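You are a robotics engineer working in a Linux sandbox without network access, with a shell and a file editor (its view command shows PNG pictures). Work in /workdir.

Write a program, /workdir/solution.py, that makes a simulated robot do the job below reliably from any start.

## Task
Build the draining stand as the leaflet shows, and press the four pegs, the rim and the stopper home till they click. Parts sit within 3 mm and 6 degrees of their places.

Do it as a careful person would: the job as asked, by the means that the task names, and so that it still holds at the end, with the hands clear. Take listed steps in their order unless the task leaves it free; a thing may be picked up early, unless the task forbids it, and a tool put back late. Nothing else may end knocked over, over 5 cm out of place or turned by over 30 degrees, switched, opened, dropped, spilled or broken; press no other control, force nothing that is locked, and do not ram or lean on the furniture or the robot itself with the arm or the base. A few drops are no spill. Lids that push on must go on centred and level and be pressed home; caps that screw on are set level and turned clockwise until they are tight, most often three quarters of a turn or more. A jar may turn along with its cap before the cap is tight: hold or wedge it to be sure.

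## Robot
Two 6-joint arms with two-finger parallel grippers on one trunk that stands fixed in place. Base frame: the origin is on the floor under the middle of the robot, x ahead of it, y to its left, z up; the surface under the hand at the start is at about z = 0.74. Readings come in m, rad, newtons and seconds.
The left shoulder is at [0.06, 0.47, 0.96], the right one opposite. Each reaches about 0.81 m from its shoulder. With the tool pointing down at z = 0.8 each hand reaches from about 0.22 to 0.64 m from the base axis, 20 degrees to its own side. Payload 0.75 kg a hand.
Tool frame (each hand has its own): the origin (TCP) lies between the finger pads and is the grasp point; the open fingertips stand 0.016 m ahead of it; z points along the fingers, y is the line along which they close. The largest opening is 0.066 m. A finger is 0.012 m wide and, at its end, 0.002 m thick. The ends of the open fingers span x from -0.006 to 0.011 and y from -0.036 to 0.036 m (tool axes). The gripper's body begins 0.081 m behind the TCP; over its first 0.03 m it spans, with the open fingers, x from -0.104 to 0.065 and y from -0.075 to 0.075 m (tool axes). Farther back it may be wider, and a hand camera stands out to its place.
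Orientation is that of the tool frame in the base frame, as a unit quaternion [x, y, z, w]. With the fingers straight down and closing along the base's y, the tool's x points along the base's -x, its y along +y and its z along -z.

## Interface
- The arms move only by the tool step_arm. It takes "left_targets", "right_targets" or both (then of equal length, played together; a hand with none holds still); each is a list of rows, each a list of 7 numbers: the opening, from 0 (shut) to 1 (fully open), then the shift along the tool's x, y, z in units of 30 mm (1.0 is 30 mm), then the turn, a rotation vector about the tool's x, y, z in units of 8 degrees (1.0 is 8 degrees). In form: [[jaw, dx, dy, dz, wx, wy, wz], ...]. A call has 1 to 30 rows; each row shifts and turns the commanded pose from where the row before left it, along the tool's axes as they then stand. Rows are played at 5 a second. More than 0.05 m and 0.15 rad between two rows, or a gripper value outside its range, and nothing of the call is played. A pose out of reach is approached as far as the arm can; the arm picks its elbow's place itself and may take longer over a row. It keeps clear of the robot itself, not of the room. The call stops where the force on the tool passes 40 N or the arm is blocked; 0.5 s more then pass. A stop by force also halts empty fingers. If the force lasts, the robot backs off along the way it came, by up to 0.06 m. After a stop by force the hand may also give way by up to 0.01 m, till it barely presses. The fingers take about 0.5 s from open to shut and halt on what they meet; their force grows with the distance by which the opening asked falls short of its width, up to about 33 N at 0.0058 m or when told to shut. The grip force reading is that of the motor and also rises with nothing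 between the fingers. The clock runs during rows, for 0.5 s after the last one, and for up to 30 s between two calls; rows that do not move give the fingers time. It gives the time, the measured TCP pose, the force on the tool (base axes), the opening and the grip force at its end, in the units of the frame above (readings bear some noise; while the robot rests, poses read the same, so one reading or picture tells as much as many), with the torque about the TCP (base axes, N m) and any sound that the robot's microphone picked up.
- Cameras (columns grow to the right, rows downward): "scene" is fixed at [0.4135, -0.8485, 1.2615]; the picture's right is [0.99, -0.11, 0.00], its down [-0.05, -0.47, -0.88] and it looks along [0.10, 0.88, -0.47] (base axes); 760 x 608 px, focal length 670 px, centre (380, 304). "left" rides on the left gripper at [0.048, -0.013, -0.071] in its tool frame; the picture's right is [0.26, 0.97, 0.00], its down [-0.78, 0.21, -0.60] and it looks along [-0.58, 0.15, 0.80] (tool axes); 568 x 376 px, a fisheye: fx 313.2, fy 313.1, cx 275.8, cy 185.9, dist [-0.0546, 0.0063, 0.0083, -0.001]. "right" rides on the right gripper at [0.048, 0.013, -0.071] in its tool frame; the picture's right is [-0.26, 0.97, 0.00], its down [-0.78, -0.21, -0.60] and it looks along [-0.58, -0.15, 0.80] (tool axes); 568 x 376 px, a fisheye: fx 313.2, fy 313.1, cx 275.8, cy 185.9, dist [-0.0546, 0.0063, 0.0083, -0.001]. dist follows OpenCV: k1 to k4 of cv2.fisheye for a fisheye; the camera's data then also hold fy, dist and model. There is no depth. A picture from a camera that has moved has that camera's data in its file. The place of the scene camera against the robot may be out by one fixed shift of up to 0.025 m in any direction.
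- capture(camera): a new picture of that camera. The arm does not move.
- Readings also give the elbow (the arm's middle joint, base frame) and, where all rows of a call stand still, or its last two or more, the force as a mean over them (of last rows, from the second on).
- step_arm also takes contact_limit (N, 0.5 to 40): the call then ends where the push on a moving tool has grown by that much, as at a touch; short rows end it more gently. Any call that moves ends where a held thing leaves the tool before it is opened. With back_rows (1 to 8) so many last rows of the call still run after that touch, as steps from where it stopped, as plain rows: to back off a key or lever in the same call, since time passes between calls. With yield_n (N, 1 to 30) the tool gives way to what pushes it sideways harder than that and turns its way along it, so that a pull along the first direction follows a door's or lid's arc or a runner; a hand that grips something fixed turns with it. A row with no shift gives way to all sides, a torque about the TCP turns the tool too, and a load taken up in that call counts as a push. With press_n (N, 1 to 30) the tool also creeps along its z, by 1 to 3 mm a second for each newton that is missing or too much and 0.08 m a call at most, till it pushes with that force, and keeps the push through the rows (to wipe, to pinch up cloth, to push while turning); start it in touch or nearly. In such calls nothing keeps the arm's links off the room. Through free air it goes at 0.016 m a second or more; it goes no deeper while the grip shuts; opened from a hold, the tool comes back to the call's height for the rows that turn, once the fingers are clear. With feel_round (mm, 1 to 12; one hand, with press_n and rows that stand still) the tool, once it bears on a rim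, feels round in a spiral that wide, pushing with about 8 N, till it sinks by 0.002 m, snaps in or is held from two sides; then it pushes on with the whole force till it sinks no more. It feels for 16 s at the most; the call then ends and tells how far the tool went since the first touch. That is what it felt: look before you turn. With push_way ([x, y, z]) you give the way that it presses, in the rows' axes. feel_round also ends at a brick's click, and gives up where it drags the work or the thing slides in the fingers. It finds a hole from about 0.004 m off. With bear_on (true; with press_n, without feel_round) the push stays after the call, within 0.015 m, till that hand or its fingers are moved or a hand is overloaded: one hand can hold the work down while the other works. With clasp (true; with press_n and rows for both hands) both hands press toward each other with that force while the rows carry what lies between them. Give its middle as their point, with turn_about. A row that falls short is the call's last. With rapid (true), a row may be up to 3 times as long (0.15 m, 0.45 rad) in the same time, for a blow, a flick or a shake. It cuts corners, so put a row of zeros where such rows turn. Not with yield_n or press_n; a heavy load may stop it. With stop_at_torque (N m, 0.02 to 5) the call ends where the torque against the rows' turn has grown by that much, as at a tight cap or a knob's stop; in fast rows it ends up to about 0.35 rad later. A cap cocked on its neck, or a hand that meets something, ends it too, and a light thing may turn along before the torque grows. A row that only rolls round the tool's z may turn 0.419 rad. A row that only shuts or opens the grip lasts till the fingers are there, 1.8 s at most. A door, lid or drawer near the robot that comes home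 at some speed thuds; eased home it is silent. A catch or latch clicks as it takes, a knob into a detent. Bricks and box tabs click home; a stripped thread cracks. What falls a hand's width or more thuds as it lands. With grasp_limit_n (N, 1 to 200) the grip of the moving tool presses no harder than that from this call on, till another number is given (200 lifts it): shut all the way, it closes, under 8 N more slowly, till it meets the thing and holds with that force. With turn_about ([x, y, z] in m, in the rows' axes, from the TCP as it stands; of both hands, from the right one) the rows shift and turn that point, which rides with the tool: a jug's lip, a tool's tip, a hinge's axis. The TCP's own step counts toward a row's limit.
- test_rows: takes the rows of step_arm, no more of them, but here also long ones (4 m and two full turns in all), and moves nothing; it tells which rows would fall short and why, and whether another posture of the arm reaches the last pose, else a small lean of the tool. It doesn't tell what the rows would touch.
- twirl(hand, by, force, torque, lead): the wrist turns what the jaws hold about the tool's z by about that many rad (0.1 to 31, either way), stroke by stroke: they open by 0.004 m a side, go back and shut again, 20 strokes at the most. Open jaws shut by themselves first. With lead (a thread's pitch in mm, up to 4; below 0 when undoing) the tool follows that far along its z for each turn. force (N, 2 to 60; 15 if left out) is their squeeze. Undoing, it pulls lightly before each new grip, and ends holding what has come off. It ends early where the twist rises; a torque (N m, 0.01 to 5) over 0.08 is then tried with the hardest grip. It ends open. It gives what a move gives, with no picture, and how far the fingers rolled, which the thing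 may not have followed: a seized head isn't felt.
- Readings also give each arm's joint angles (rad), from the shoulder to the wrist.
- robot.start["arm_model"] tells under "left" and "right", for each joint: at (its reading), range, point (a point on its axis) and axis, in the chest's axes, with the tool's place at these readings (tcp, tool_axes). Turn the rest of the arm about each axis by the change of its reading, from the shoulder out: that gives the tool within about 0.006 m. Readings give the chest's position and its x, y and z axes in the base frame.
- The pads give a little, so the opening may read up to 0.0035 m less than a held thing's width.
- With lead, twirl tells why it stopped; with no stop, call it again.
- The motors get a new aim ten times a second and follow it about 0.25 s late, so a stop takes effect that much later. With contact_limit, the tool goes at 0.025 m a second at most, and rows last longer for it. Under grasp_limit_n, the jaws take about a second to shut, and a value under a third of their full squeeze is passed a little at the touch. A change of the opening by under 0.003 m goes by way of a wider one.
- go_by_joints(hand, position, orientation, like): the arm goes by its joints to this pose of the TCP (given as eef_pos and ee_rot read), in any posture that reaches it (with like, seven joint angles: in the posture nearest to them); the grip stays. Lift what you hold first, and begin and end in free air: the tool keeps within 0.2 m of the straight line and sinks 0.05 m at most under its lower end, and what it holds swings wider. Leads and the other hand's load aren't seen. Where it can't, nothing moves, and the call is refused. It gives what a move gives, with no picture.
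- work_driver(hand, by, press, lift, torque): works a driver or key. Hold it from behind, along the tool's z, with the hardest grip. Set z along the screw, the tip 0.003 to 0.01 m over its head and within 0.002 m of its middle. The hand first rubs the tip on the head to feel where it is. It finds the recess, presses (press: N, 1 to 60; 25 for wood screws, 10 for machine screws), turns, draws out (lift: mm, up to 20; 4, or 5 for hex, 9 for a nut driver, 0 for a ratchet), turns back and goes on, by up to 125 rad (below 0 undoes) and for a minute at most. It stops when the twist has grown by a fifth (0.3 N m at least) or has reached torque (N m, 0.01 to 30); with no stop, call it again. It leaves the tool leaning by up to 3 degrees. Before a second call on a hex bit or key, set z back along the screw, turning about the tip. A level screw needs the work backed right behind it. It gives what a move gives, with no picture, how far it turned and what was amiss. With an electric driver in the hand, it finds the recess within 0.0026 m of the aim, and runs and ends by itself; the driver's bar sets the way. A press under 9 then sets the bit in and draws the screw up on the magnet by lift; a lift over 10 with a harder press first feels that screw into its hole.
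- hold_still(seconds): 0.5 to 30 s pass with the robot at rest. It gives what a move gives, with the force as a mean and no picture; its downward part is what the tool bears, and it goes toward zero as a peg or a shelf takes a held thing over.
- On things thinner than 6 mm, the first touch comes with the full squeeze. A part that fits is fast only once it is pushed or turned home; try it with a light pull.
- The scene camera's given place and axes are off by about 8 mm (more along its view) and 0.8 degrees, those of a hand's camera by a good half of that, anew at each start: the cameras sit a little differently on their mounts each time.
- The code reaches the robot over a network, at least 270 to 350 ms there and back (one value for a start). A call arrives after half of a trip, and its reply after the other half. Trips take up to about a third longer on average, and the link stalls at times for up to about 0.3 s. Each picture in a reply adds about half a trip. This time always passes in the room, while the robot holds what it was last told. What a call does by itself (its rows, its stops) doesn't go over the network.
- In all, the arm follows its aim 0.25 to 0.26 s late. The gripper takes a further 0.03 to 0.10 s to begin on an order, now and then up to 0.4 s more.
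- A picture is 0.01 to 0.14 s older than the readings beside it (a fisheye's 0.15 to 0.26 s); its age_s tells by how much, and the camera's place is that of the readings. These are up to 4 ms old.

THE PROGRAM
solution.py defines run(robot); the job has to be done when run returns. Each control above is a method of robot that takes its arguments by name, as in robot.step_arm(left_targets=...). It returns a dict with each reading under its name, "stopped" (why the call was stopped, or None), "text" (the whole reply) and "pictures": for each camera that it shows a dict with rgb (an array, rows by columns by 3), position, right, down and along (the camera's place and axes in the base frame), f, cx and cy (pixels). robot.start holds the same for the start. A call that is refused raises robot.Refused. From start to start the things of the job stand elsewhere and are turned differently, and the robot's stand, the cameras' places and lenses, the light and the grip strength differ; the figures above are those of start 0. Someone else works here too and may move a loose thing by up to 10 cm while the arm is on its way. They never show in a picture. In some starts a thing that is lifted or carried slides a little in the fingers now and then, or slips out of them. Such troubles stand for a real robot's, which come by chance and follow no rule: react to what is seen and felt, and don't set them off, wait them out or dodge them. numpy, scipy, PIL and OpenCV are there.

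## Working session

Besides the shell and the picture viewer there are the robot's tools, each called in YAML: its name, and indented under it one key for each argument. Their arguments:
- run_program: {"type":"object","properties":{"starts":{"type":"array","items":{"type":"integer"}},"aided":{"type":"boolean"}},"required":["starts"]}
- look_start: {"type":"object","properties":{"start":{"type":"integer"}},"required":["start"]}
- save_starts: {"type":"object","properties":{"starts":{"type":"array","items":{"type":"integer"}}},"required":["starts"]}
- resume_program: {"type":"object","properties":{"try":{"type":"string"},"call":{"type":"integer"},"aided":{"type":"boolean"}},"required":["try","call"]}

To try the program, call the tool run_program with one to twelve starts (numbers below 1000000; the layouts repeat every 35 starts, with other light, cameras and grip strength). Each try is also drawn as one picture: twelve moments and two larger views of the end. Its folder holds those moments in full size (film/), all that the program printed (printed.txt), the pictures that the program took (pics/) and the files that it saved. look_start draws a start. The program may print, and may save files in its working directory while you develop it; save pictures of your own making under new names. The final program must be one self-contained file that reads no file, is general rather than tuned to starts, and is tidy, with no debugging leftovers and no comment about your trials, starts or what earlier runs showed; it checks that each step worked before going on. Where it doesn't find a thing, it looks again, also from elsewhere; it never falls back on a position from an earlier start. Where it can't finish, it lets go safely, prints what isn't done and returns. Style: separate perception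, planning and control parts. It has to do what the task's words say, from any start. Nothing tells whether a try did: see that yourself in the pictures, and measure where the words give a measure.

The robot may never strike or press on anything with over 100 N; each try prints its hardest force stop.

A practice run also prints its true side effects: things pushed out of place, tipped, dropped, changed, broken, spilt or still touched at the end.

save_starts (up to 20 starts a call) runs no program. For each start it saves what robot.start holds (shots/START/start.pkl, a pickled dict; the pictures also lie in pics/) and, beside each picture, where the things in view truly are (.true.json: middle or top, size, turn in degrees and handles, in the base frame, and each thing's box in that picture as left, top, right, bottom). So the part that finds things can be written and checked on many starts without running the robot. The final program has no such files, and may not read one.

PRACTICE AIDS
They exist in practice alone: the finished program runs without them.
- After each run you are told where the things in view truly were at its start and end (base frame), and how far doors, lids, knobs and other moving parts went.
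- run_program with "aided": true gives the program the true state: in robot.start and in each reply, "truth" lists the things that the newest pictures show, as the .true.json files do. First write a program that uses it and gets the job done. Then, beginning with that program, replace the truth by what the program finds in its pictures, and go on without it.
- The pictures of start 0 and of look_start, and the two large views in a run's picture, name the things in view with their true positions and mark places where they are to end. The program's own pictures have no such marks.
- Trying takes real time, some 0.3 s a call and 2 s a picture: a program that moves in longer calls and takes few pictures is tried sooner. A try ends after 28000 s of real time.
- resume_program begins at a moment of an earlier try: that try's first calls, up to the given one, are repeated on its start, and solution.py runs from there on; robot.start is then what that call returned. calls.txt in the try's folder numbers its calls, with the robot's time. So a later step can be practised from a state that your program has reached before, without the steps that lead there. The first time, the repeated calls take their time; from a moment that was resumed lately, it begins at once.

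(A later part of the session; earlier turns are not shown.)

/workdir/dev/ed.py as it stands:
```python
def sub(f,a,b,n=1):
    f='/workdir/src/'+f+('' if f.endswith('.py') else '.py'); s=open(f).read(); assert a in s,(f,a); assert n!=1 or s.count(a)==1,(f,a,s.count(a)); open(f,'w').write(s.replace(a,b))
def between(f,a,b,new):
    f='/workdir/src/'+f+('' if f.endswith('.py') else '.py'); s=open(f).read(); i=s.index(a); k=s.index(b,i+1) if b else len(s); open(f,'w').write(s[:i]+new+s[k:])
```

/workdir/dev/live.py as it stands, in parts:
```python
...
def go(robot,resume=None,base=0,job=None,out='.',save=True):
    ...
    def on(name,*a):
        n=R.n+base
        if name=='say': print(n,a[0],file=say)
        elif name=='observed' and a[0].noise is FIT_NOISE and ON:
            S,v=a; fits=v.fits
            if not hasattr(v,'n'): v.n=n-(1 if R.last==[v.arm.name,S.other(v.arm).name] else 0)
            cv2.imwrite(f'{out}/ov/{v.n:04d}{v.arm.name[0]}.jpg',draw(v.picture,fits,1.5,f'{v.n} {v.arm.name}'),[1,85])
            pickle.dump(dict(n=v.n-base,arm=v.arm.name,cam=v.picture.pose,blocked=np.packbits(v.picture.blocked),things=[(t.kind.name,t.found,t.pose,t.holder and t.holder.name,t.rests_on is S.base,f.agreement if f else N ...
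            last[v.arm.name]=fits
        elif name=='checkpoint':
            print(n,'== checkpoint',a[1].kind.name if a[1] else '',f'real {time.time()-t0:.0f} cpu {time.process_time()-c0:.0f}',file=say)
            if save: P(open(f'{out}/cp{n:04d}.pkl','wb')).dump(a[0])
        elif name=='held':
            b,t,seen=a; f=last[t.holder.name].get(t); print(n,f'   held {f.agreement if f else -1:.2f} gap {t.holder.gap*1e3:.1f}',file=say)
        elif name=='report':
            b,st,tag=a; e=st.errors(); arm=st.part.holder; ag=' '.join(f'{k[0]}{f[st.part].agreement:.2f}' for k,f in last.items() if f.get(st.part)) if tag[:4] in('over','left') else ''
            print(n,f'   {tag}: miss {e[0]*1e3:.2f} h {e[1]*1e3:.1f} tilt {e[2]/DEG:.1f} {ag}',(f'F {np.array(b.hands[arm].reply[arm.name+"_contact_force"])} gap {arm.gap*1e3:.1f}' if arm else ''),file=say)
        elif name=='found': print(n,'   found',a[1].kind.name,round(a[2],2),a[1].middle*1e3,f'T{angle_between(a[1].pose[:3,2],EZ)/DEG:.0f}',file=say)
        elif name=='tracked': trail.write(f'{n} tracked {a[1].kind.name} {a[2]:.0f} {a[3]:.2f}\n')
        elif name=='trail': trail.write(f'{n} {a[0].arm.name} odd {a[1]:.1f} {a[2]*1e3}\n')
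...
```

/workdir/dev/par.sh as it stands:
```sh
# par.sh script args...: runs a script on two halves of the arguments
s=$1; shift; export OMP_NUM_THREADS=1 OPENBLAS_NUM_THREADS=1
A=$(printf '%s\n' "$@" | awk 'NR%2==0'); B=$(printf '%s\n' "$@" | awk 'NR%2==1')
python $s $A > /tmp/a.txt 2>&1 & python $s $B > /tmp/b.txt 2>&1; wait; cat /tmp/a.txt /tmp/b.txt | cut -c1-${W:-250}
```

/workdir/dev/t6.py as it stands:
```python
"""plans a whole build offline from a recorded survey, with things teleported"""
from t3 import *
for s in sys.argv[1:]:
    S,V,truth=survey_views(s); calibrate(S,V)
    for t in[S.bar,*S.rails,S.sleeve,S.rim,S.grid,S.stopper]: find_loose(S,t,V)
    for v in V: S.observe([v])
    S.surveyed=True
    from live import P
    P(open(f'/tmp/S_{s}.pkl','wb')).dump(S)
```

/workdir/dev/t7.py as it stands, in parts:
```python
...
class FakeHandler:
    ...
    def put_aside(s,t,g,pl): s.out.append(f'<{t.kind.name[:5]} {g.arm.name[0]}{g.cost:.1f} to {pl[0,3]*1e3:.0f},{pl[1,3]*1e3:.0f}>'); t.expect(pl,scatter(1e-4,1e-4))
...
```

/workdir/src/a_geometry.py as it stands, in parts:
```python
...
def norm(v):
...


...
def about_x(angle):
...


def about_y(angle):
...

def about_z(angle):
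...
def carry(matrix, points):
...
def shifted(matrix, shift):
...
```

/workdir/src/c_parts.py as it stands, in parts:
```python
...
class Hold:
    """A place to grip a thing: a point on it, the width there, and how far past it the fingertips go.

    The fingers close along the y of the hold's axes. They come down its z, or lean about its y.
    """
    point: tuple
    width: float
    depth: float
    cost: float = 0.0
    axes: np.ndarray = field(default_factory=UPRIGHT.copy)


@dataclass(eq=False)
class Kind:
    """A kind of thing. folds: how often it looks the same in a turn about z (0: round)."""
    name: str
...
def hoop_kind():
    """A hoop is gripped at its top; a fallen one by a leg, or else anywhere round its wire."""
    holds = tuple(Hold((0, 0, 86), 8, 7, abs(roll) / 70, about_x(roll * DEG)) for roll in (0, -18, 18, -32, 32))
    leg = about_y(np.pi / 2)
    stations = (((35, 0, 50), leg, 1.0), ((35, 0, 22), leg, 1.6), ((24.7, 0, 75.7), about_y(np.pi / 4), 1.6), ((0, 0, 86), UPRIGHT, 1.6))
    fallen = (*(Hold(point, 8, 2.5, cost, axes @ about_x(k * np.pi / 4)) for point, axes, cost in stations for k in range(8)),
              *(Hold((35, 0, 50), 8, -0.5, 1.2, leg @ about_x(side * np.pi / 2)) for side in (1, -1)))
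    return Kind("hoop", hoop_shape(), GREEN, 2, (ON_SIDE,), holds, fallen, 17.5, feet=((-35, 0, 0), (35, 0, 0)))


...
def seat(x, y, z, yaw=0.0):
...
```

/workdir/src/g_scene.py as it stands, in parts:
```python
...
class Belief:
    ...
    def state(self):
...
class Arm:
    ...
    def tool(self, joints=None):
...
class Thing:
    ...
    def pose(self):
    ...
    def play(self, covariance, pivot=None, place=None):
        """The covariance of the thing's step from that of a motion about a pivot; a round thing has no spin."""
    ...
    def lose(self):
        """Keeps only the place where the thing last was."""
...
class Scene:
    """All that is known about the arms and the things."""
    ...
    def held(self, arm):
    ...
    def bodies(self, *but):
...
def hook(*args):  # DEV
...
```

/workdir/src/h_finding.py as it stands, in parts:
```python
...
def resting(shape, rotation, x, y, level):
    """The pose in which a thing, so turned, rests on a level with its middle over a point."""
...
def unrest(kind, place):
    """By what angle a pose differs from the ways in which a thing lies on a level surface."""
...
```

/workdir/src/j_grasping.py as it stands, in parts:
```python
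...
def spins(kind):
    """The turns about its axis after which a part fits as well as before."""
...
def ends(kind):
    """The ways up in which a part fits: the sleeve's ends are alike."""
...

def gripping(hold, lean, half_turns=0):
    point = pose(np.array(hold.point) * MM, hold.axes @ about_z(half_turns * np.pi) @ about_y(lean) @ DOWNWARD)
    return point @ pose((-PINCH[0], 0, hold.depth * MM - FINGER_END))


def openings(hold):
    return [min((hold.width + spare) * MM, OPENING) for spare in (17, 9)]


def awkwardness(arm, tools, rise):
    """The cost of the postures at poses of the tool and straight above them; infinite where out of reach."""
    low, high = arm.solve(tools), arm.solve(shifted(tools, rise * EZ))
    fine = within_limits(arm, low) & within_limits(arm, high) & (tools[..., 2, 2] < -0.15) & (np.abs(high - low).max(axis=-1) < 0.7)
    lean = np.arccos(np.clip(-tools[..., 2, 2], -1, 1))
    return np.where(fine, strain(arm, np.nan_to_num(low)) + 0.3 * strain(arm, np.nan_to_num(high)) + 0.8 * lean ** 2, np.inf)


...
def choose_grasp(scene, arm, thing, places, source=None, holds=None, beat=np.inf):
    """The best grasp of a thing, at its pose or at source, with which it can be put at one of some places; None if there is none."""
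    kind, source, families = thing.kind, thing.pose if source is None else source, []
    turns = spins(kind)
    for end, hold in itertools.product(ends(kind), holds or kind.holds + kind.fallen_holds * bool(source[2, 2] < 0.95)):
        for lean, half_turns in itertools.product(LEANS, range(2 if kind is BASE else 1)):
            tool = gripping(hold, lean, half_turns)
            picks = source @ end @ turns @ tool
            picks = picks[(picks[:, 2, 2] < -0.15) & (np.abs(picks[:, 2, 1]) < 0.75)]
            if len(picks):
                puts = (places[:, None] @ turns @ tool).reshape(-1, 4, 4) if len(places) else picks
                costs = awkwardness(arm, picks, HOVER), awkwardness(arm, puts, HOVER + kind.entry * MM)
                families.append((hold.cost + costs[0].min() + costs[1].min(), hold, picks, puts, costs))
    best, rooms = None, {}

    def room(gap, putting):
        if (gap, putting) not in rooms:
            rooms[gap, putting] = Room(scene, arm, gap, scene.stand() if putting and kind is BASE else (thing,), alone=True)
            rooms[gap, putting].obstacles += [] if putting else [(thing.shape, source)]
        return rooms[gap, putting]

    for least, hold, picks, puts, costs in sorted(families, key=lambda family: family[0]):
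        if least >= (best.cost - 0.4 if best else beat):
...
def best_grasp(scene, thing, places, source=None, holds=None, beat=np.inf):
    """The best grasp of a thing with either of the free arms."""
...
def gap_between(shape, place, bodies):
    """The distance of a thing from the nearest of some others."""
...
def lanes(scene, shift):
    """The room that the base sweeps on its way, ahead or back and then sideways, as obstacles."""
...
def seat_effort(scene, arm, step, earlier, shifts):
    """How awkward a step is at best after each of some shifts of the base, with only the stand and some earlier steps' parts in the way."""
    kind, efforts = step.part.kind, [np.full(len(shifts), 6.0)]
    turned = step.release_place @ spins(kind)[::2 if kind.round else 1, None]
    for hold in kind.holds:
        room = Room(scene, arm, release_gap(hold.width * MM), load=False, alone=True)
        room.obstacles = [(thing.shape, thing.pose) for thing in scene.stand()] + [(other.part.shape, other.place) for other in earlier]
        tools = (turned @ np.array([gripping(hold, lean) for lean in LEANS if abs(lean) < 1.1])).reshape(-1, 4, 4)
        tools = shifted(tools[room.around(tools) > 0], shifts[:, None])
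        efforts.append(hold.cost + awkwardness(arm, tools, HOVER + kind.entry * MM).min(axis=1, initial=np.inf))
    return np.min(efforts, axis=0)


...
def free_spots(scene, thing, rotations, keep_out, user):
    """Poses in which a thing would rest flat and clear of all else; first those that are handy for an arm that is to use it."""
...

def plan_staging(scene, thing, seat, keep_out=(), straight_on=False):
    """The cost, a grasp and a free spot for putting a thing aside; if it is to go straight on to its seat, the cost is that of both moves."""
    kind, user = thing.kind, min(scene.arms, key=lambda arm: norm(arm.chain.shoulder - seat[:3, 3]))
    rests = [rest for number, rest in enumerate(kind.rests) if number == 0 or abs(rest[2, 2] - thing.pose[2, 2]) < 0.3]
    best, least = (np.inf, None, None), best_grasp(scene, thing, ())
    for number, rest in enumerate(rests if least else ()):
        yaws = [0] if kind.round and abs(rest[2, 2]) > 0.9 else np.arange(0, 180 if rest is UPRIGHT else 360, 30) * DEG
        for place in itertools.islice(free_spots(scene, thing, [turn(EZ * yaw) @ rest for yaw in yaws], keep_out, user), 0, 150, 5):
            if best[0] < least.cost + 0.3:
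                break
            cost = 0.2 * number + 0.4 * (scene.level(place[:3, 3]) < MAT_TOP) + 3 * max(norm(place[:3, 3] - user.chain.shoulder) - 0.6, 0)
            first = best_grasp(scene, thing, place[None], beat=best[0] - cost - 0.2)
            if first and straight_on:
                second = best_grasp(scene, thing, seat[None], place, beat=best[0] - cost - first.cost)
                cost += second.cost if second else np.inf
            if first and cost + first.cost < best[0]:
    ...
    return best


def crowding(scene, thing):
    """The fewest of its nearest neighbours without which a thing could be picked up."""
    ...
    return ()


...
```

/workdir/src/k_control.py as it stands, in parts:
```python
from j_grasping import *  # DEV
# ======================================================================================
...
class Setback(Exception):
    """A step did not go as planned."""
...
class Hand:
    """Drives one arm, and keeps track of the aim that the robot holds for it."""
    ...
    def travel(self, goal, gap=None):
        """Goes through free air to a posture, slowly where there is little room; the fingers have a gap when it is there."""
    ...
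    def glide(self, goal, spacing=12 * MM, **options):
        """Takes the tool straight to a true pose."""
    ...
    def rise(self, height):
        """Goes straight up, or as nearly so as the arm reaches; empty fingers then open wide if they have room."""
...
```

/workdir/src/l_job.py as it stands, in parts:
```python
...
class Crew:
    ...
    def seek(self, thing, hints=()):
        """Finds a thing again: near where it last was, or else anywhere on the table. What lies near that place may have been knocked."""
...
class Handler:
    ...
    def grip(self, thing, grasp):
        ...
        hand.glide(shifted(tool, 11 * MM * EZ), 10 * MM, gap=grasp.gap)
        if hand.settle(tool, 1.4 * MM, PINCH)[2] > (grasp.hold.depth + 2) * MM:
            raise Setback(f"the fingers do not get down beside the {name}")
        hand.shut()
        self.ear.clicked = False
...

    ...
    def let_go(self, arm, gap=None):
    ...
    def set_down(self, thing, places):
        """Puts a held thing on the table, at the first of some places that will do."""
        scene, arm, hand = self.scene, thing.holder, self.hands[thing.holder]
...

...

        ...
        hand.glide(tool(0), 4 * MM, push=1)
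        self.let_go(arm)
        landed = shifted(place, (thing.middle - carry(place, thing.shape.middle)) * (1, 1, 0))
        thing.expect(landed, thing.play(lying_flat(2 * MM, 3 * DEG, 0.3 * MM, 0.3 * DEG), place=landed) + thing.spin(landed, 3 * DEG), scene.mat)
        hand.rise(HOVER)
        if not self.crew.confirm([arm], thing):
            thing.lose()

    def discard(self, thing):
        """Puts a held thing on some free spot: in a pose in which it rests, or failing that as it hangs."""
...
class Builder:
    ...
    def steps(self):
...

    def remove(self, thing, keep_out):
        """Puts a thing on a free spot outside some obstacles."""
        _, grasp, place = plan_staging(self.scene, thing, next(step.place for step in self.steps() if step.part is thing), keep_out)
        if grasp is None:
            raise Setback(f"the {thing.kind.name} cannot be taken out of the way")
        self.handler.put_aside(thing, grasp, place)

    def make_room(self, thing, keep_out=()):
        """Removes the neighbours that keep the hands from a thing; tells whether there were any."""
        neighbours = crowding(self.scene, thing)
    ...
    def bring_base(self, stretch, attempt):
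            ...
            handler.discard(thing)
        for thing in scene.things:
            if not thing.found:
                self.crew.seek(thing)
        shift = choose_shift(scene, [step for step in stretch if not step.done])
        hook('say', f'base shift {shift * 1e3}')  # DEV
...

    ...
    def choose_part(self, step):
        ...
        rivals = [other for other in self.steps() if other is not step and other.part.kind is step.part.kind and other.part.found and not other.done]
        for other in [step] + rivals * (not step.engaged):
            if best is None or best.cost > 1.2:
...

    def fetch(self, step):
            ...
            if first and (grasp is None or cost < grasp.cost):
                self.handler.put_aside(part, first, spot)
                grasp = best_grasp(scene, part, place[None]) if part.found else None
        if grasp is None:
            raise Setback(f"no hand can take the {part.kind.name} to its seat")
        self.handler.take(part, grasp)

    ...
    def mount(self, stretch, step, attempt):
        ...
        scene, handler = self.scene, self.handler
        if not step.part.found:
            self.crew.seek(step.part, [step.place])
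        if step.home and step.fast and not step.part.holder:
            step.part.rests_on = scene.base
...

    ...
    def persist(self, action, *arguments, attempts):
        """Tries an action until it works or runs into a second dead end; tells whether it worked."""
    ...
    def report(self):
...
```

```bash
cd /workdir/dev; sed -i 's/a\[0\].noise is FIT_NOISE and ON/B.stretches/' live.py; sed -i 's/S.surveyed=True/S.searching=False/' t6.py; cat > e6.py <<'E'
from ed import *
between('j_grasping','def gripping(','def openings','''def gripping(hold, leans, half_turns=0):
    """The poses of the tool, in a thing's frame, that take a hold at some leans."""
    point = pose(np.array(hold.point) * MM, hold.axes @ about_z(half_turns * np.pi) @ about_y(leans) @ DOWNWARD)
    return point @ pose((-PINCH[0], 0, hold.depth * MM - FINGER_END))


''')
sub('j_grasping','''tools = (turned @ np.array([gripping(hold, lean) for lean in LEANS if abs(lean) < 1.1])).reshape(-1, 4, 4)''','''tools = (turned @ gripping(hold, LEANS[np.abs(LEANS) < 1.1])).reshape(-1, 4, 4)''')
sub('j_grasping','''(tools[..., 2, 2] < -0.15) & (np.abs''','''(tools[..., 2, 2] < -0.15) & (np.abs(tools[..., 2, 1]) < 0.85) \\
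        & (np.abs''')
between('j_grasping','''    kind, source, families =''','''    best, rooms = None, {}''','''    kind, source, families = thing.kind, thing.pose if source is None else source, []
    holds = holds or kind.holds + kind.fallen_holds * bool(source[2, 2] < 0.95)
    for end, hold, half_turns in itertools.product(ends(kind), holds, range(2 if kind is BASE else 1)):
        tools = spins(kind) @ gripping(hold, LEANS, half_turns)[:, None]
        picks = source @ end @ tools
        pick_costs = awkwardness(arm, picks, HOVER)
        able = hold.cost + pick_costs.min(axis=1) < beat
        if able.any():
            puts = (places[:, None] @ tools[able, None]).reshape(able.sum(), -1, 4, 4) if len(places) else picks[able]
            put_costs = awkwardness(arm, puts, HOVER + kind.entry * MM) if len(places) else np.zeros(puts.shape[:2])
            families += [(hold.cost + costs[0].min() + costs[1].min(), hold, *poses, costs) for poses, costs in
                         zip(zip(picks[able], puts), zip(pick_costs[able], put_costs))]
''')
between('j_grasping','def plan_staging','def crowding','''def staging_ways(thing):
    """The ways up in which a thing may be let go, none less upright than it is, each with the way up in which it then rests."""
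    kind, upright = thing.kind, max(end[2, 2] * thing.pose[2, 2] for end in ends(thing.kind))
    ways = [(rest, rest) for number, rest in enumerate(kind.rests) if number == 0 or rest[2, 2] > upright - 0.3]
    return ways + [(about_x(kind.topples), UPRIGHT)] * bool(kind.topples and upright < 0.5)


def plan_staging(scene, thing, seat, keep_out=(), straight_on=False):
    """The cost, a grasp and a free spot for putting a thing aside; if it is to go straight on to its seat, the cost is that of both moves."""
    kind, user = thing.kind, min(scene.arms, key=lambda arm: norm(arm.chain.shoulder - seat[:3, 3]))
    best, least = (np.inf, None, None), best_grasp(scene, thing, ())
    for number, (way, rest) in enumerate(staging_ways(thing) if least else ()):
        yaws = [0] if kind.round and abs(way[2, 2]) > 0.9 else np.arange(0, 180 if way[2, 2] > 0.9 else 360, 30) * DEG
        for place in itertools.islice(free_spots(scene, thing, about_z(np.array(yaws)) @ way, keep_out, user), 0, 150, 5):
            if best[0] < least.cost + 0.3:
                break
            level = scene.level(place[:3, 3])
            cost = 0.2 * number + 0.4 * (level < MAT_TOP) + 3 * max(norm(place[:3, 3] - user.chain.shoulder) - 0.6, 0)
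            first = best_grasp(scene, thing, place[None], beat=best[0] - cost - 0.2)
            if first and straight_on:
                landed = resting(kind.shape, place[:3, :3] @ way.T @ rest, *carry(place, kind.shape.middle)[:2], level)
                second = best_grasp(scene, thing, seat[None], landed, beat=best[0] - cost - first.cost)
                cost += second.cost if second else np.inf
            if first and cost + first.cost < best[0]:
                best = (cost + first.cost, first, place)
    return best


def entangled(scene, thing):
    """Whether a loose thing lies on the base or against something else."""
    return not thing.rests_on and gap_between(thing.shape, thing.pose, scene.bodies(thing, scene.mat) + lanes(scene, np.zeros(3))) < 4 * MM


''')
sub('c_parts','Hold(point, 8, 2.5, cost, axes','Hold(point, 8, 1.5, cost, axes')
sub('c_parts','Hold((35, 0, 50), 8, -0.5, 1.2,','Hold((35, 0, 50), 8, -1.5, 1.1,')
sub('c_parts','''    The fingers close along the y of the hold's axes. They come down its z, or lean about its y.
''','''    The fingers close along the y of the hold's axes. They come down its z, or lean about its y.
    From a shallow hold they sink on a little, as far as what lies under the thing lets them.
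''')
sub('c_parts','''    axes: np.ndarray = field(default_factory=UPRIGHT.copy)
''','''    axes: np.ndarray = field(default_factory=UPRIGHT.copy)

    @property
    def shallow(self):
        return self.depth < 2
''')
sub('l_job','''> (grasp.hold.depth + 2) * MM:
            raise Setback(f"the fingers do not get down beside the {name}")
''','''> (max(grasp.hold.depth, 2) + 2) * MM:
            raise Setback(f"the fingers do not get down beside the {name}")
        if grasp.hold.shallow:
            hand.glide(shifted(tool, -3 * MM * EZ), 2 * MM, push=0)
''')
sub('l_job','''        self.let_go(arm)
        landed = shifted''','''        self.let_go(arm)
        if unrest(thing.kind, place) > 10 * DEG:
            thing.lose()
            hand.glide(arm.tool() @ pose(-30 * MM * EZ), 6 * MM)
            return hand.rise(HOVER)
        landed = shifted''')
sub('l_job','''        """Puts a held thing on the table, at the first of some places that will do."""''','''        """Puts a held thing on the table, at the first of some places that will do; if it cannot rest so, it topples."""''')
sub('l_job','''        for other in [step] + rivals * (not step.engaged):''','''        for other in [step] + rivals * (not step.engaged and not entangled(self.scene, step.part)):''')
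sub('l_job','''                self.handler.put_aside(part, first, spot)
                grasp = best_grasp(scene, part, place[None]) if part.found else None
''','''                self.handler.put_aside(part, first, spot)
                self.find_all()
                grasp = best_grasp(scene, part, place[None])
''')
sub('l_job','''        for thing in scene.things:
            if not thing.found:
                self.crew.seek(thing)
        shift =''','''        self.find_all()
        shift =''')
sub('l_job','''        self.handler.put_aside(thing, grasp, place)

    def make_room''','''        self.handler.put_aside(thing, grasp, place)
        self.find_all()

    def make_room''')
sub('l_job','''    def remove(self, thing, keep_out):
        """Puts a thing on a free spot outside some obstacles."""
        _, grasp, place = plan_staging(self.scene, thing, next(step.place for step in self.steps() if step.part is thing), keep_out)''','''    def seat_of(self, part):
        return next(step.place for step in self.steps() if step.part is part)

    def find_all(self):
        for thing in self.scene.things:
            if not thing.found:
                self.crew.seek(thing, [self.seat_of(thing)])

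    def remove(self, thing, keep_out):
        """Puts a thing on a free spot outside some obstacles."""
        _, grasp, place = plan_staging(self.scene, thing, self.seat_of(thing), keep_out)''')
sub('l_job','''        if not step.part.found:
            self.crew.seek(step.part, [step.place])
        if step.home''','''        for other in filter(None, map(scene.held, scene.arms)):
            if other is not step.part:
                handler.discard(other)
        self.find_all()
        if step.home''')
E
python e6.py; cat >> live.py <<'E'
Scene.searching=False
def inject(B,p,kinds=None,seed=None):
    """practice only: opens the fingers somewhere on a carry"""
    rnd=np.random.default_rng(seed or int(abs(B.scene.left.joints[0])*1e4)); play,travel=Hand.play,Hand.travel; state={'on':False}; count={}
    def travel2(s,goal,gap=None):
        t=s.scene.held(s.arm)
        if t and norm(s.arm.tool(goal)[:3,3]-s.arm.tool()[:3,3])>0.06 and (kinds is None or t.kind in kinds):
            count[t]=count.get(t,0)+1; state['on']=rnd.random()<(p if count[t]==1 else 0)
        travel(s,goal,gap)
    def play2(s,aims,jaws):
        if not state['on']: return play(s,aims,jaws)
        state['on']=False; k=int(rnd.uniform(.05,.85)*(len(aims)-3)); j=min((s.width+.012)/OPENING,1)
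        hook('say',f'INJECT drop of {s.scene.held(s.arm).kind.name} at row {k}/{len(aims)}')
        play(s,list(aims[:k+2])+[aims[k+1]]*3,[0]*k+[j]*5); play(s,[s.aim]*2,[0,0])
    Hand.play,Hand.travel=play2,travel2
    def build():
        fails=0
        for stretch in B.stretches:
            for step in stretch:
                if not step.done: hook('checkpoint',B,step.part)
                if not step.done and not B.persist(B.mount,stretch,step,attempts=7): return False
        return True
    return build
E
cat > jobs.py <<'E'
from live import *
def drops(B,p=0.6,kinds=None):
    build=inject(B,p,kinds)
    if not B.stretches: B.persist(B.take_stock,attempts=2)
    try: build()
    finally: B.persist(B.finish,attempts=2)
    B.report()
E
W=420 bash par.sh t7.py 009_start0 009_start15 009_start17 009_start20 009_start21 009_start24 009_start28 009_start29 009_start33 009_start34 009_start6 009_start7
```

```text
start15 9s <peg b l0.0 to 490,562> [-99,0 l0.2] rai l0.2 rai l0.0 hoo l0.3 hoo l0.2 hoo l0.1 hoo l0.0 hoo l0.0 hoo l0.0 gri r1.4 sle r0.8 rim r0.8 <stopp r0.1 to 411,-79> sto r1.0 [-0,-130 r0.6] peg l0.0 peg r0.8 peg r0.7 peg r0.4 peg r0.4
start20 3s <peg b l0.1 to 446,333> <rail l0.0 to 396,333> [-98,0 l0.2] rai l0.1 rai l0.0 hoo l0.4 hoo l0.2 hoo l0.1 hoo l0.0 hoo l0.0 hoo l0.0 gri r0.7 sle r0.2 rim r0.2 sto r0.1 peg l0.0 peg r1.1 peg r0.6 peg r0.3 peg r0.2
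start24 4s <peg b l0.0 to 438,513> [-49,0 l0.4] rai l1.4 rai l1.0 hoo l1.3 hoo l0.7 hoo l0.6 hoo l0.4 hoo l0.2 hoo l0.1 gri r1.7 sle r1.1 rim r0.2 sto r0.0 peg l0.0 peg r0.8 peg r0.4 peg r0.2 peg r0.1
start29 7s <peg b r0.1 to 467,-463> <stopp r0.0 to 343,-187> [-115,0 r0.6] rai l0.7 rai l2.3 hoo l1.5 hoo l1.1 hoo l0.6 hoo l0.5 hoo l0.3 hoo l0.1 <stopp r0.0 to 418,-313> [-0,-130 l1.6] gri r0.4 sle r0.0 rim r0.0 sto r0.6 peg r0.0 peg r0.2 peg r0.1 peg r0.0 peg r0.0
start34 7s <peg b l0.2 to 494,515> [-98,0 l0.4] rai l0.4 rai l0.1 hoo l0.6 hoo l0.5 hoo l0.3 hoo l0.2 hoo l0.1 hoo l0.0 <peg r1.5 to 399,-160> gri r1.0 sle r1.4 rim r0.0 sto r0.0 peg l0.0 peg r0.6 peg r0.3 peg r0.2 peg r1.5
start7 14s <peg b l0.2 to 493,460> <rail l0.5 to 392,286> [-99,0 l0.7] rai l1.4 rai l0.3 hoo l1.1 hoo l0.8 hoo l0.6 hoo l0.4 hoo l0.2 hoo l0.1 gri r0.6 sle r0.1 rim r0.2 <stopp r1.4 to 495,-270> sto r1.0 peg l0.0 peg r0.8 peg r0.4 peg r0.2 peg r0.2
start0 3s [-49,0 l0.2] rai l0.8 rai l0.1 hoo l0.6 hoo l0.5 hoo l0.3 hoo l0.2 hoo l0.1 hoo l0.1 gri r1.1 sle r1.1 rim r0.4 sto r0.0 peg l0.0 peg r1.6 peg r0.9 peg r0.5 peg r0.3
start17 6s <peg b l0.1 to 432,451> [-98,0 l0.5] rai l0.4 rai l0.0 hoo l0.7 hoo l0.5 hoo l0.3 hoo l0.2 hoo l0.1 hoo l0.0 gri r2.7 sle r0.1 rim r0.0 sto r0.0 peg l0.0 peg r0.5 peg r0.2 peg r0.1 peg r0.0
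start21 3s rai l1.2 rai l0.1 hoo l1.2 hoo l0.8 hoo l0.5 hoo l0.2 hoo l0.2 hoo l0.0 gri r0.6 sle r0.2 rim r0.1 sto r0.0 peg l1.6 peg r0.8 peg r0.4 peg r0.2 peg r0.1
start28 4s <peg b l0.0 to 501,515> [-99,0 l0.3] rai l0.5 rai l0.9 hoo l0.5 hoo l0.3 hoo l0.2 hoo l0.1 hoo l0.1 hoo l0.0 gri r0.9 sle r0.3 rim r0.4 sto r0.0 [-0,-130 r0.6] peg l0.2 peg r0.5 peg r0.4 peg r0.2 peg r0.2
start33 3s <peg b l0.1 to 436,282> [-49,0 l0.4] rai l1.3 rai l2.0 hoo l1.2 hoo l0.7 hoo l0.5 hoo l0.4 hoo l0.2 hoo l0.1 gri r0.6 sle r0.7 rim r0.2 sto r0.0 peg l0.0 peg r0.8 peg r0.4 peg r0.2 peg r0.1
start6 3s rai l0.1 rai l0.0 hoo l0.2 hoo l0.1 hoo l0.1 hoo l0.0 hoo l0.0 hoo l0.0 gri r1.2 sle r0.7 rim r0.5 sto r0.2 [-0,-30 r0.6] peg l0.0 peg r1.8 peg r1.0 peg r0.6 peg r0.4
```

```bash
cd /workdir && ls && wc -l src/*.py && ls dev && cat mk.py && cat solution.py
```

```text
dev
leaf.py
mk.py
mont.py
old
pics
runs
shots
solution.py
src
start0
tr.py
v
   130 src/a_geometry.py
   290 src/b_shapes.py
   253 src/c_parts.py
   147 src/d_camera.py
   174 src/e_fitting.py
    58 src/f_kinematics.py
   444 src/g_scene.py
   352 src/h_finding.py
   239 src/i_planning.py
   380 src/j_grasping.py
   220 src/k_control.py
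   546 src/l_job.py
  3233 total
G.pkl
__pycache__
a1.py
a2.py
a3.py
a4.py
a5.py
ba.py
cams.pkl
cams15.pkl
col.py
col2.py
col3.py
cp.py
e1.py
e2.py
e3.py
e4.py
e5.py
e6.py
ed.py
jobs.py
k1.py
k2.py
k3.py
lg.py
lib0.py
live.py
m15.pkl
ovs.py
p1.py
p2.py
par.sh
plot.py
poses5.pkl
q1.py
q2.py
q3.py
q4.py
q5.py
q6.py
q7.py
q8.py
q9.py
rec.py
sheet.py
shp.py
t1.py
t10.py
t11.py
t12.py
t2.py
t3.py
t4.py
t5.py
t6.py
t7.py
t8.py
t9.py
v1.py
vis.py
w1.py
w2.py
w3.py
"""mk.py            -> dev stub for a whole run
mk.py RUN CALL [job] -> dev stub that resumes from a checkpoint
mk.py final      -> the self-contained program"""
import sys,glob,re
a=sys.argv[1:]
if a[:1]==['final']:
    text='\n\n'.join(''.join(l for l in open(f) if not l.rstrip().endswith('# DEV')).strip('\n')+'\n' for f in sorted(glob.glob('/workdir/src/[a-z]_*.py')))
    text=re.sub(r'\n{4,}','\n\n\n',text)
    text=text.replace('surprise: float','surprise: float').replace('float(np.sqrt(moved @ pull)),\n               )','float(np.sqrt(moved @ pull)))')
    open(a[1] if len(a)>1 else '/workdir/solution.py','w').write(text)
else:
    args=''
    if a:
        d=glob.glob(f'/workdir/runs/{a[0]}*')[0]; args=f", resume='{d}/cp{int(a[1]):04d}.pkl', base={a[1]}"
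        if len(a)>2: args+=f", job=__import__('jobs').{a[2]}"
    open('/workdir/solution.py','w').write(f"import sys; sys.path[:0]=['/workdir/dev','/workdir/src']\nimport live\ndef run(robot):\n    live.go(robot{args})\n")
import sys; sys.path[:0]=['/workdir/dev','/workdir/src']
import live
def run(robot):
    live.go(robot)
```

```bash
cd /workdir/dev && cat w2.py && cat t3.py && cat t6.py && cat t10.py && cat jobs.py && cat live.py && cat par.sh
```

```text
from cp import *
B=load_cp('013_start69'); S=B.scene; a=S.left
log=rec.read('/workdir/runs/013_start69/log.pkl')
pts,_=gripper_points(a,OPENING)
print('mat',S.mat.pose[:3,3],yaw_of(S.mat.pose)/DEG)
for n in (292,588,614,904,931,1062):
    j=a.chain.backward(a.told_tool(log[n][2])); p=carry(inverse(S.mat.pose),carry(a.tool(j),pts)); k=np.argmax(p[:,1]); print(n,p[k]*1e3,pts[k]*1e3)
for eye,t in SURVEY:
    j=looking(a,np.array(eye),np.r_[t,MAT_TOP]); p=carry(a.tool(j),pts); print(eye,p[:,1].max()*1e3,j)
js=[looking(a,np.array(eye),np.r_[t,MAT_TOP]) for eye,t in SURVEY]
for u,v in zip(js,js[1:]): print(max(carry(a.tool(j),pts)[:,1].max() for j in np.linspace(u,v,20)))
j=a.solve(pose((0.27, 0.46, 1.02), DOWNWARD)); print('park',carry(a.tool(j),pts)[:,1].max())
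from vis import *
from rec import *
import json
def survey_views(run):
    R=Replay(f'/workdir/runs/{run}/log.pkl'); S=Scene(R.start); H=Hand(R,S,S.left,Ear()); V=[]; truth={}
    for nm,kw,rep in R.log[1:]:
        if nm=='capture':
            a=S.left if kw['camera']=='left' else S.right; V.append(S.view(a,unpack(rep)['pictures'][a.name]))
            for t in rep.get('truth') or []: truth[(t['name'],tuple(np.round(t['centre'],3)))]=t
            if len(V)==16: break
        else: H.read(rep)
    return S,V,list(truth.values())
NAME={'base':'draining base','rail':'plate rail','peg bar':'peg bar','hoop':'plate hoop','peg':'glass peg','grid':'drain grid','sleeve':'cutlery sleeve','rim':'sleeve rim','stopper':'stopper'}
def compare(t,truth):
    c=[x for x in truth if NAME.get(t.kind.name,'?') in x['name']]
    if not c: return f'at {t.middle*1e3} T{angle_between(t.pose[:3,2],EZ)/DEG:.0f}'
    x=min(c,key=lambda x:norm(t.middle-x['centre'])); return f"{np.round((t.middle-x['centre'])*1e3).astype(int)} T{angle_between(t.pose[:3,2],EZ)/DEG:.0f}/{x['tilt']}"
if __name__=='__main__':
  for s in sys.argv[1:]:
    S,V,truth=survey_views(f'009_start{s}' if '_' not in s else s); t0=time.time(); seen={}; sc={}
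    HOOKS[:]=[lambda n,*a: sc.__setitem__(a[1],a[2]) if n=='found' else None]
    ag=calibrate(S,V); t1=time.time()
    for t in[S.bar,*S.rails,S.sleeve,S.rim,S.grid,S.stopper]: find_loose(S,t,V)
    t2=time.time()
    for v in V: S.observe([v])
    print(s,f'agree {ag:.2f} time {t1-t0:.0f}+{t2-t1:.0f} yaw {yaw_of(S.base.pose)/DEG:.1f}','base',compare(S.base,truth),'hoop',compare(S.hoops[0],truth),'peg',compare(S.pegs[0],truth))
    print('   ',' | '.join(f'{t.kind.name} {sc[t]:.2f} {compare(t,truth) if t.found else "LOST"}' for t in sc))
    sheet([draw(v.picture,v.fits) for v in V],f'../v/sv{s}.png',4)
"""plans a whole build offline from a recorded survey, with things teleported"""
from t3 import *
for s in sys.argv[1:]:
    S,V,truth=survey_views(s); calibrate(S,V)
    for t in[S.bar,*S.rails,S.sleeve,S.rim,S.grid,S.stopper]: find_loose(S,t,V)
    for v in V: S.observe([v])
    S.searching=False
    from live import P
    P(open(f'/tmp/S_{s}.pkl','wb')).dump(S)
"""the cloud finder against the stored survey results"""
from t3 import *
from live import load_state
def stored(s):
    S0,V,truth=survey_views(s); S=load_state(f'/tmp/S_{s}.pkl',None); arm={S0.left:S.left,S0.right:S.right}
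    for v in V:
        v.arm=arm[v.arm]; v.postures={arm[a]:p for a,p in v.postures.items()}; v.picture.colours=v.picture.classify(v.arm.cast); S.observe([v])
    return S,V
if __name__=='__main__':
  for s in sys.argv[1:]:
    S,V=stored(s); out=[]; t0=time.time()
    for t in[S.bar,*S.rails,S.sleeve,S.rim,S.grid,S.stopper,S.pegs[1],S.hoops[2]]:
        old=t.pose; m=t.middle; ref=best_guess(S,t,[(old,scatter(1e-3,.02),1)],V)[0]; t.found=False
        G=fallen_guesses(S,t.kind,V); sc,pl,_=best_guess(S,t,G,V); t.found=True
        out.append(f'{t.kind.name[:5]} n{len(G)} {sc:.2f}/{ref:.2f}'+(f' {norm(carry(pl,t.shape.middle)-m)*1e3:.0f}mm {angle_between(pl[:3,2],old[:3,2])/DEG:.0f}d' if pl is not None else ''))
    print(s[4:],f'{time.time()-t0:.0f}s',' | '.join(out),flush=True)
from live import *
def drops(B,p=0.6,kinds=None):
    build=inject(B,p,kinds)
    if not B.stretches: B.persist(B.take_stock,attempts=2)
    try: build()
    finally: B.persist(B.finish,attempts=2)
    B.report()
"""development wrapper: logs replies, draws overlays, keeps checkpoints; RESUME names a checkpoint file"""
import os; os.environ['OMP_NUM_THREADS']=os.environ['OPENBLAS_NUM_THREADS']='1'
from vis import *
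import rec,traceback,io
KINDS={k.name:k for k in (MAT,HOOP_HOLDER,PEG_HOLDER,BASE,RAIL,BAR,HOOP,PEG,GRID,SLEEVE,RIM,STOPPER)}
class P(pickle.Pickler):
    def persistent_id(s,o):
        if isinstance(o,Kind): return 'k'+o.name
        if isinstance(o,Shape): return next(('s'+k.name for k in KINDS.values() if k.shape is o),None)
        if isinstance(o,(rec.Rec,rec.Replay)): return 'robot'
        if isinstance(o,Blobs): return 'none'
def load_state(fn,robot):
    class U(pickle.Unpickler):
        def persistent_load(s,i): return robot if i=='robot' else None if i=='none' else KINDS[i[1:]] if i[0]=='k' else KINDS[i[1:]].shape
    return U(open(fn,'rb')).load()
def go(robot,resume=None,base=0,job=None,out='.',save=True):
    R=robot if isinstance(robot,rec.Replay) else rec.Rec(robot); say=open(out+'/say.txt','w',buffering=1); os.makedirs(out+'/ov',exist_ok=True); t0=time.time(); c0=time.process_time(); obs=open(out+'/obs.pkl','wb')
    def on(name,*a):
        n=R.n+base
        if name=='say': print(n,a[0],file=say)
        elif name=='observed' and B.stretches:
            S,v=a; fits=v.fits
            if not hasattr(v,'n'): v.n=n-(1 if R.last==[v.arm.name,S.other(v.arm).name] else 0)
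            cv2.imwrite(f'{out}/ov/{v.n:04d}{v.arm.name[0]}.jpg',draw(v.picture,fits,1.5,f'{v.n} {v.arm.name}'),[1,85])
            pickle.dump(dict(n=v.n-base,arm=v.arm.name,cam=v.picture.pose,blocked=np.packbits(v.picture.blocked),things=[(t.kind.name,t.found,t.pose,t.holder and t.holder.name,t.rests_on is S.base,f.agreement if f else None,f.found if f else 0,f.share if f else 0) for t in S.things for f in [fits.get(t)]]),obs); obs.flush()
            last[v.arm.name]=fits
        elif name=='checkpoint':
            print(n,'== checkpoint',a[1].kind.name if a[1] else '',f'real {time.time()-t0:.0f} cpu {time.process_time()-c0:.0f}',file=say)
            if save: P(open(f'{out}/cp{n:04d}.pkl','wb')).dump(a[0])
        elif name=='held':
            b,t,seen=a; f=last[t.holder.name].get(t); print(n,f'   held {f.agreement if f else -1:.2f} gap {t.holder.gap*1e3:.1f}',file=say)
        elif name=='report':
            b,st,tag=a; e=st.errors(); arm=st.part.holder; ag=' '.join(f'{k[0]}{f[st.part].agreement:.2f}' for k,f in last.items() if f.get(st.part)) if tag[:4] in('over','left') else ''
            print(n,f'   {tag}: miss {e[0]*1e3:.2f} h {e[1]*1e3:.1f} tilt {e[2]/DEG:.1f} {ag}',(f'F {np.array(b.hands[arm].reply[arm.name+"_contact_force"])} gap {arm.gap*1e3:.1f}' if arm else ''),file=say)
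        elif name=='found': print(n,'   found',a[1].kind.name,round(a[2],2),a[1].middle*1e3,f'T{angle_between(a[1].pose[:3,2],EZ)/DEG:.0f}',file=say)
        elif name=='tracked': trail.write(f'{n} tracked {a[1].kind.name} {a[2]:.0f} {a[3]:.2f}\n')
        elif name=='trail': trail.write(f'{n} {a[0].arm.name} odd {a[1]:.1f} {a[2]*1e3}\n')
    last={}; trail=open(out+'/trail.txt','w',buffering=1)
    HOOKS[:]=[on]
    B=load_state(resume,R) if resume else Builder(R)
    try: (job or Builder.work)(B)
    except rec.End: pass
    except Exception: print(traceback.format_exc()[-1500:],file=say); print('CRASH',R.n+base,traceback.format_exc()[-200:])
    on('checkpoint',B,None)
    return B
Scene.searching=False
def inject(B,p,kinds=None,seed=None):
    """practice only: opens the fingers somewhere on a carry"""
    rnd=np.random.default_rng(seed or int(abs(B.scene.left.joints[0])*1e4)); play,travel=Hand.play,Hand.travel; state={'on':False}; count={}
    def travel2(s,goal,gap=None):
        t=s.scene.held(s.arm)
        if t and norm(s.arm.tool(goal)[:3,3]-s.arm.tool()[:3,3])>0.06 and (kinds is None or t.kind in kinds):
            count[t]=count.get(t,0)+1; state['on']=rnd.random()<(p if count[t]==1 else 0)
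        travel(s,goal,gap)
    def play2(s,aims,jaws):
        if not state['on']: return play(s,aims,jaws)
        state['on']=False; k=int(rnd.uniform(.05,.85)*(len(aims)-3)); j=min((s.width+.012)/OPENING,1)
        hook('say',f'INJECT drop of {s.scene.held(s.arm).kind.name} at row {k}/{len(aims)}')
        play(s,list(aims[:k+2])+[aims[k+1]]*3,[0]*k+[j]*5); play(s,[s.aim]*2,[0,0])
    Hand.play,Hand.travel=play2,travel2
    def build():
        fails=0
        for stretch in B.stretches:
            for step in stretch:
                if not step.done: hook('checkpoint',B,step.part)
                if not step.done and not B.persist(B.mount,stretch,step,attempts=7): return False
        return True
    return build
# par.sh script args...: runs a script on two halves of the arguments
s=$1; shift; export OMP_NUM_THREADS=1 OPENBLAS_NUM_THREADS=1
A=$(printf '%s\n' "$@" | awk 'NR%2==0'); B=$(printf '%s\n' "$@" | awk 'NR%2==1')
python $s $A > /tmp/a.txt 2>&1 & python $s $B > /tmp/b.txt 2>&1; wait; cat /tmp/a.txt /tmp/b.txt | cut -c1-${W:-250}
```

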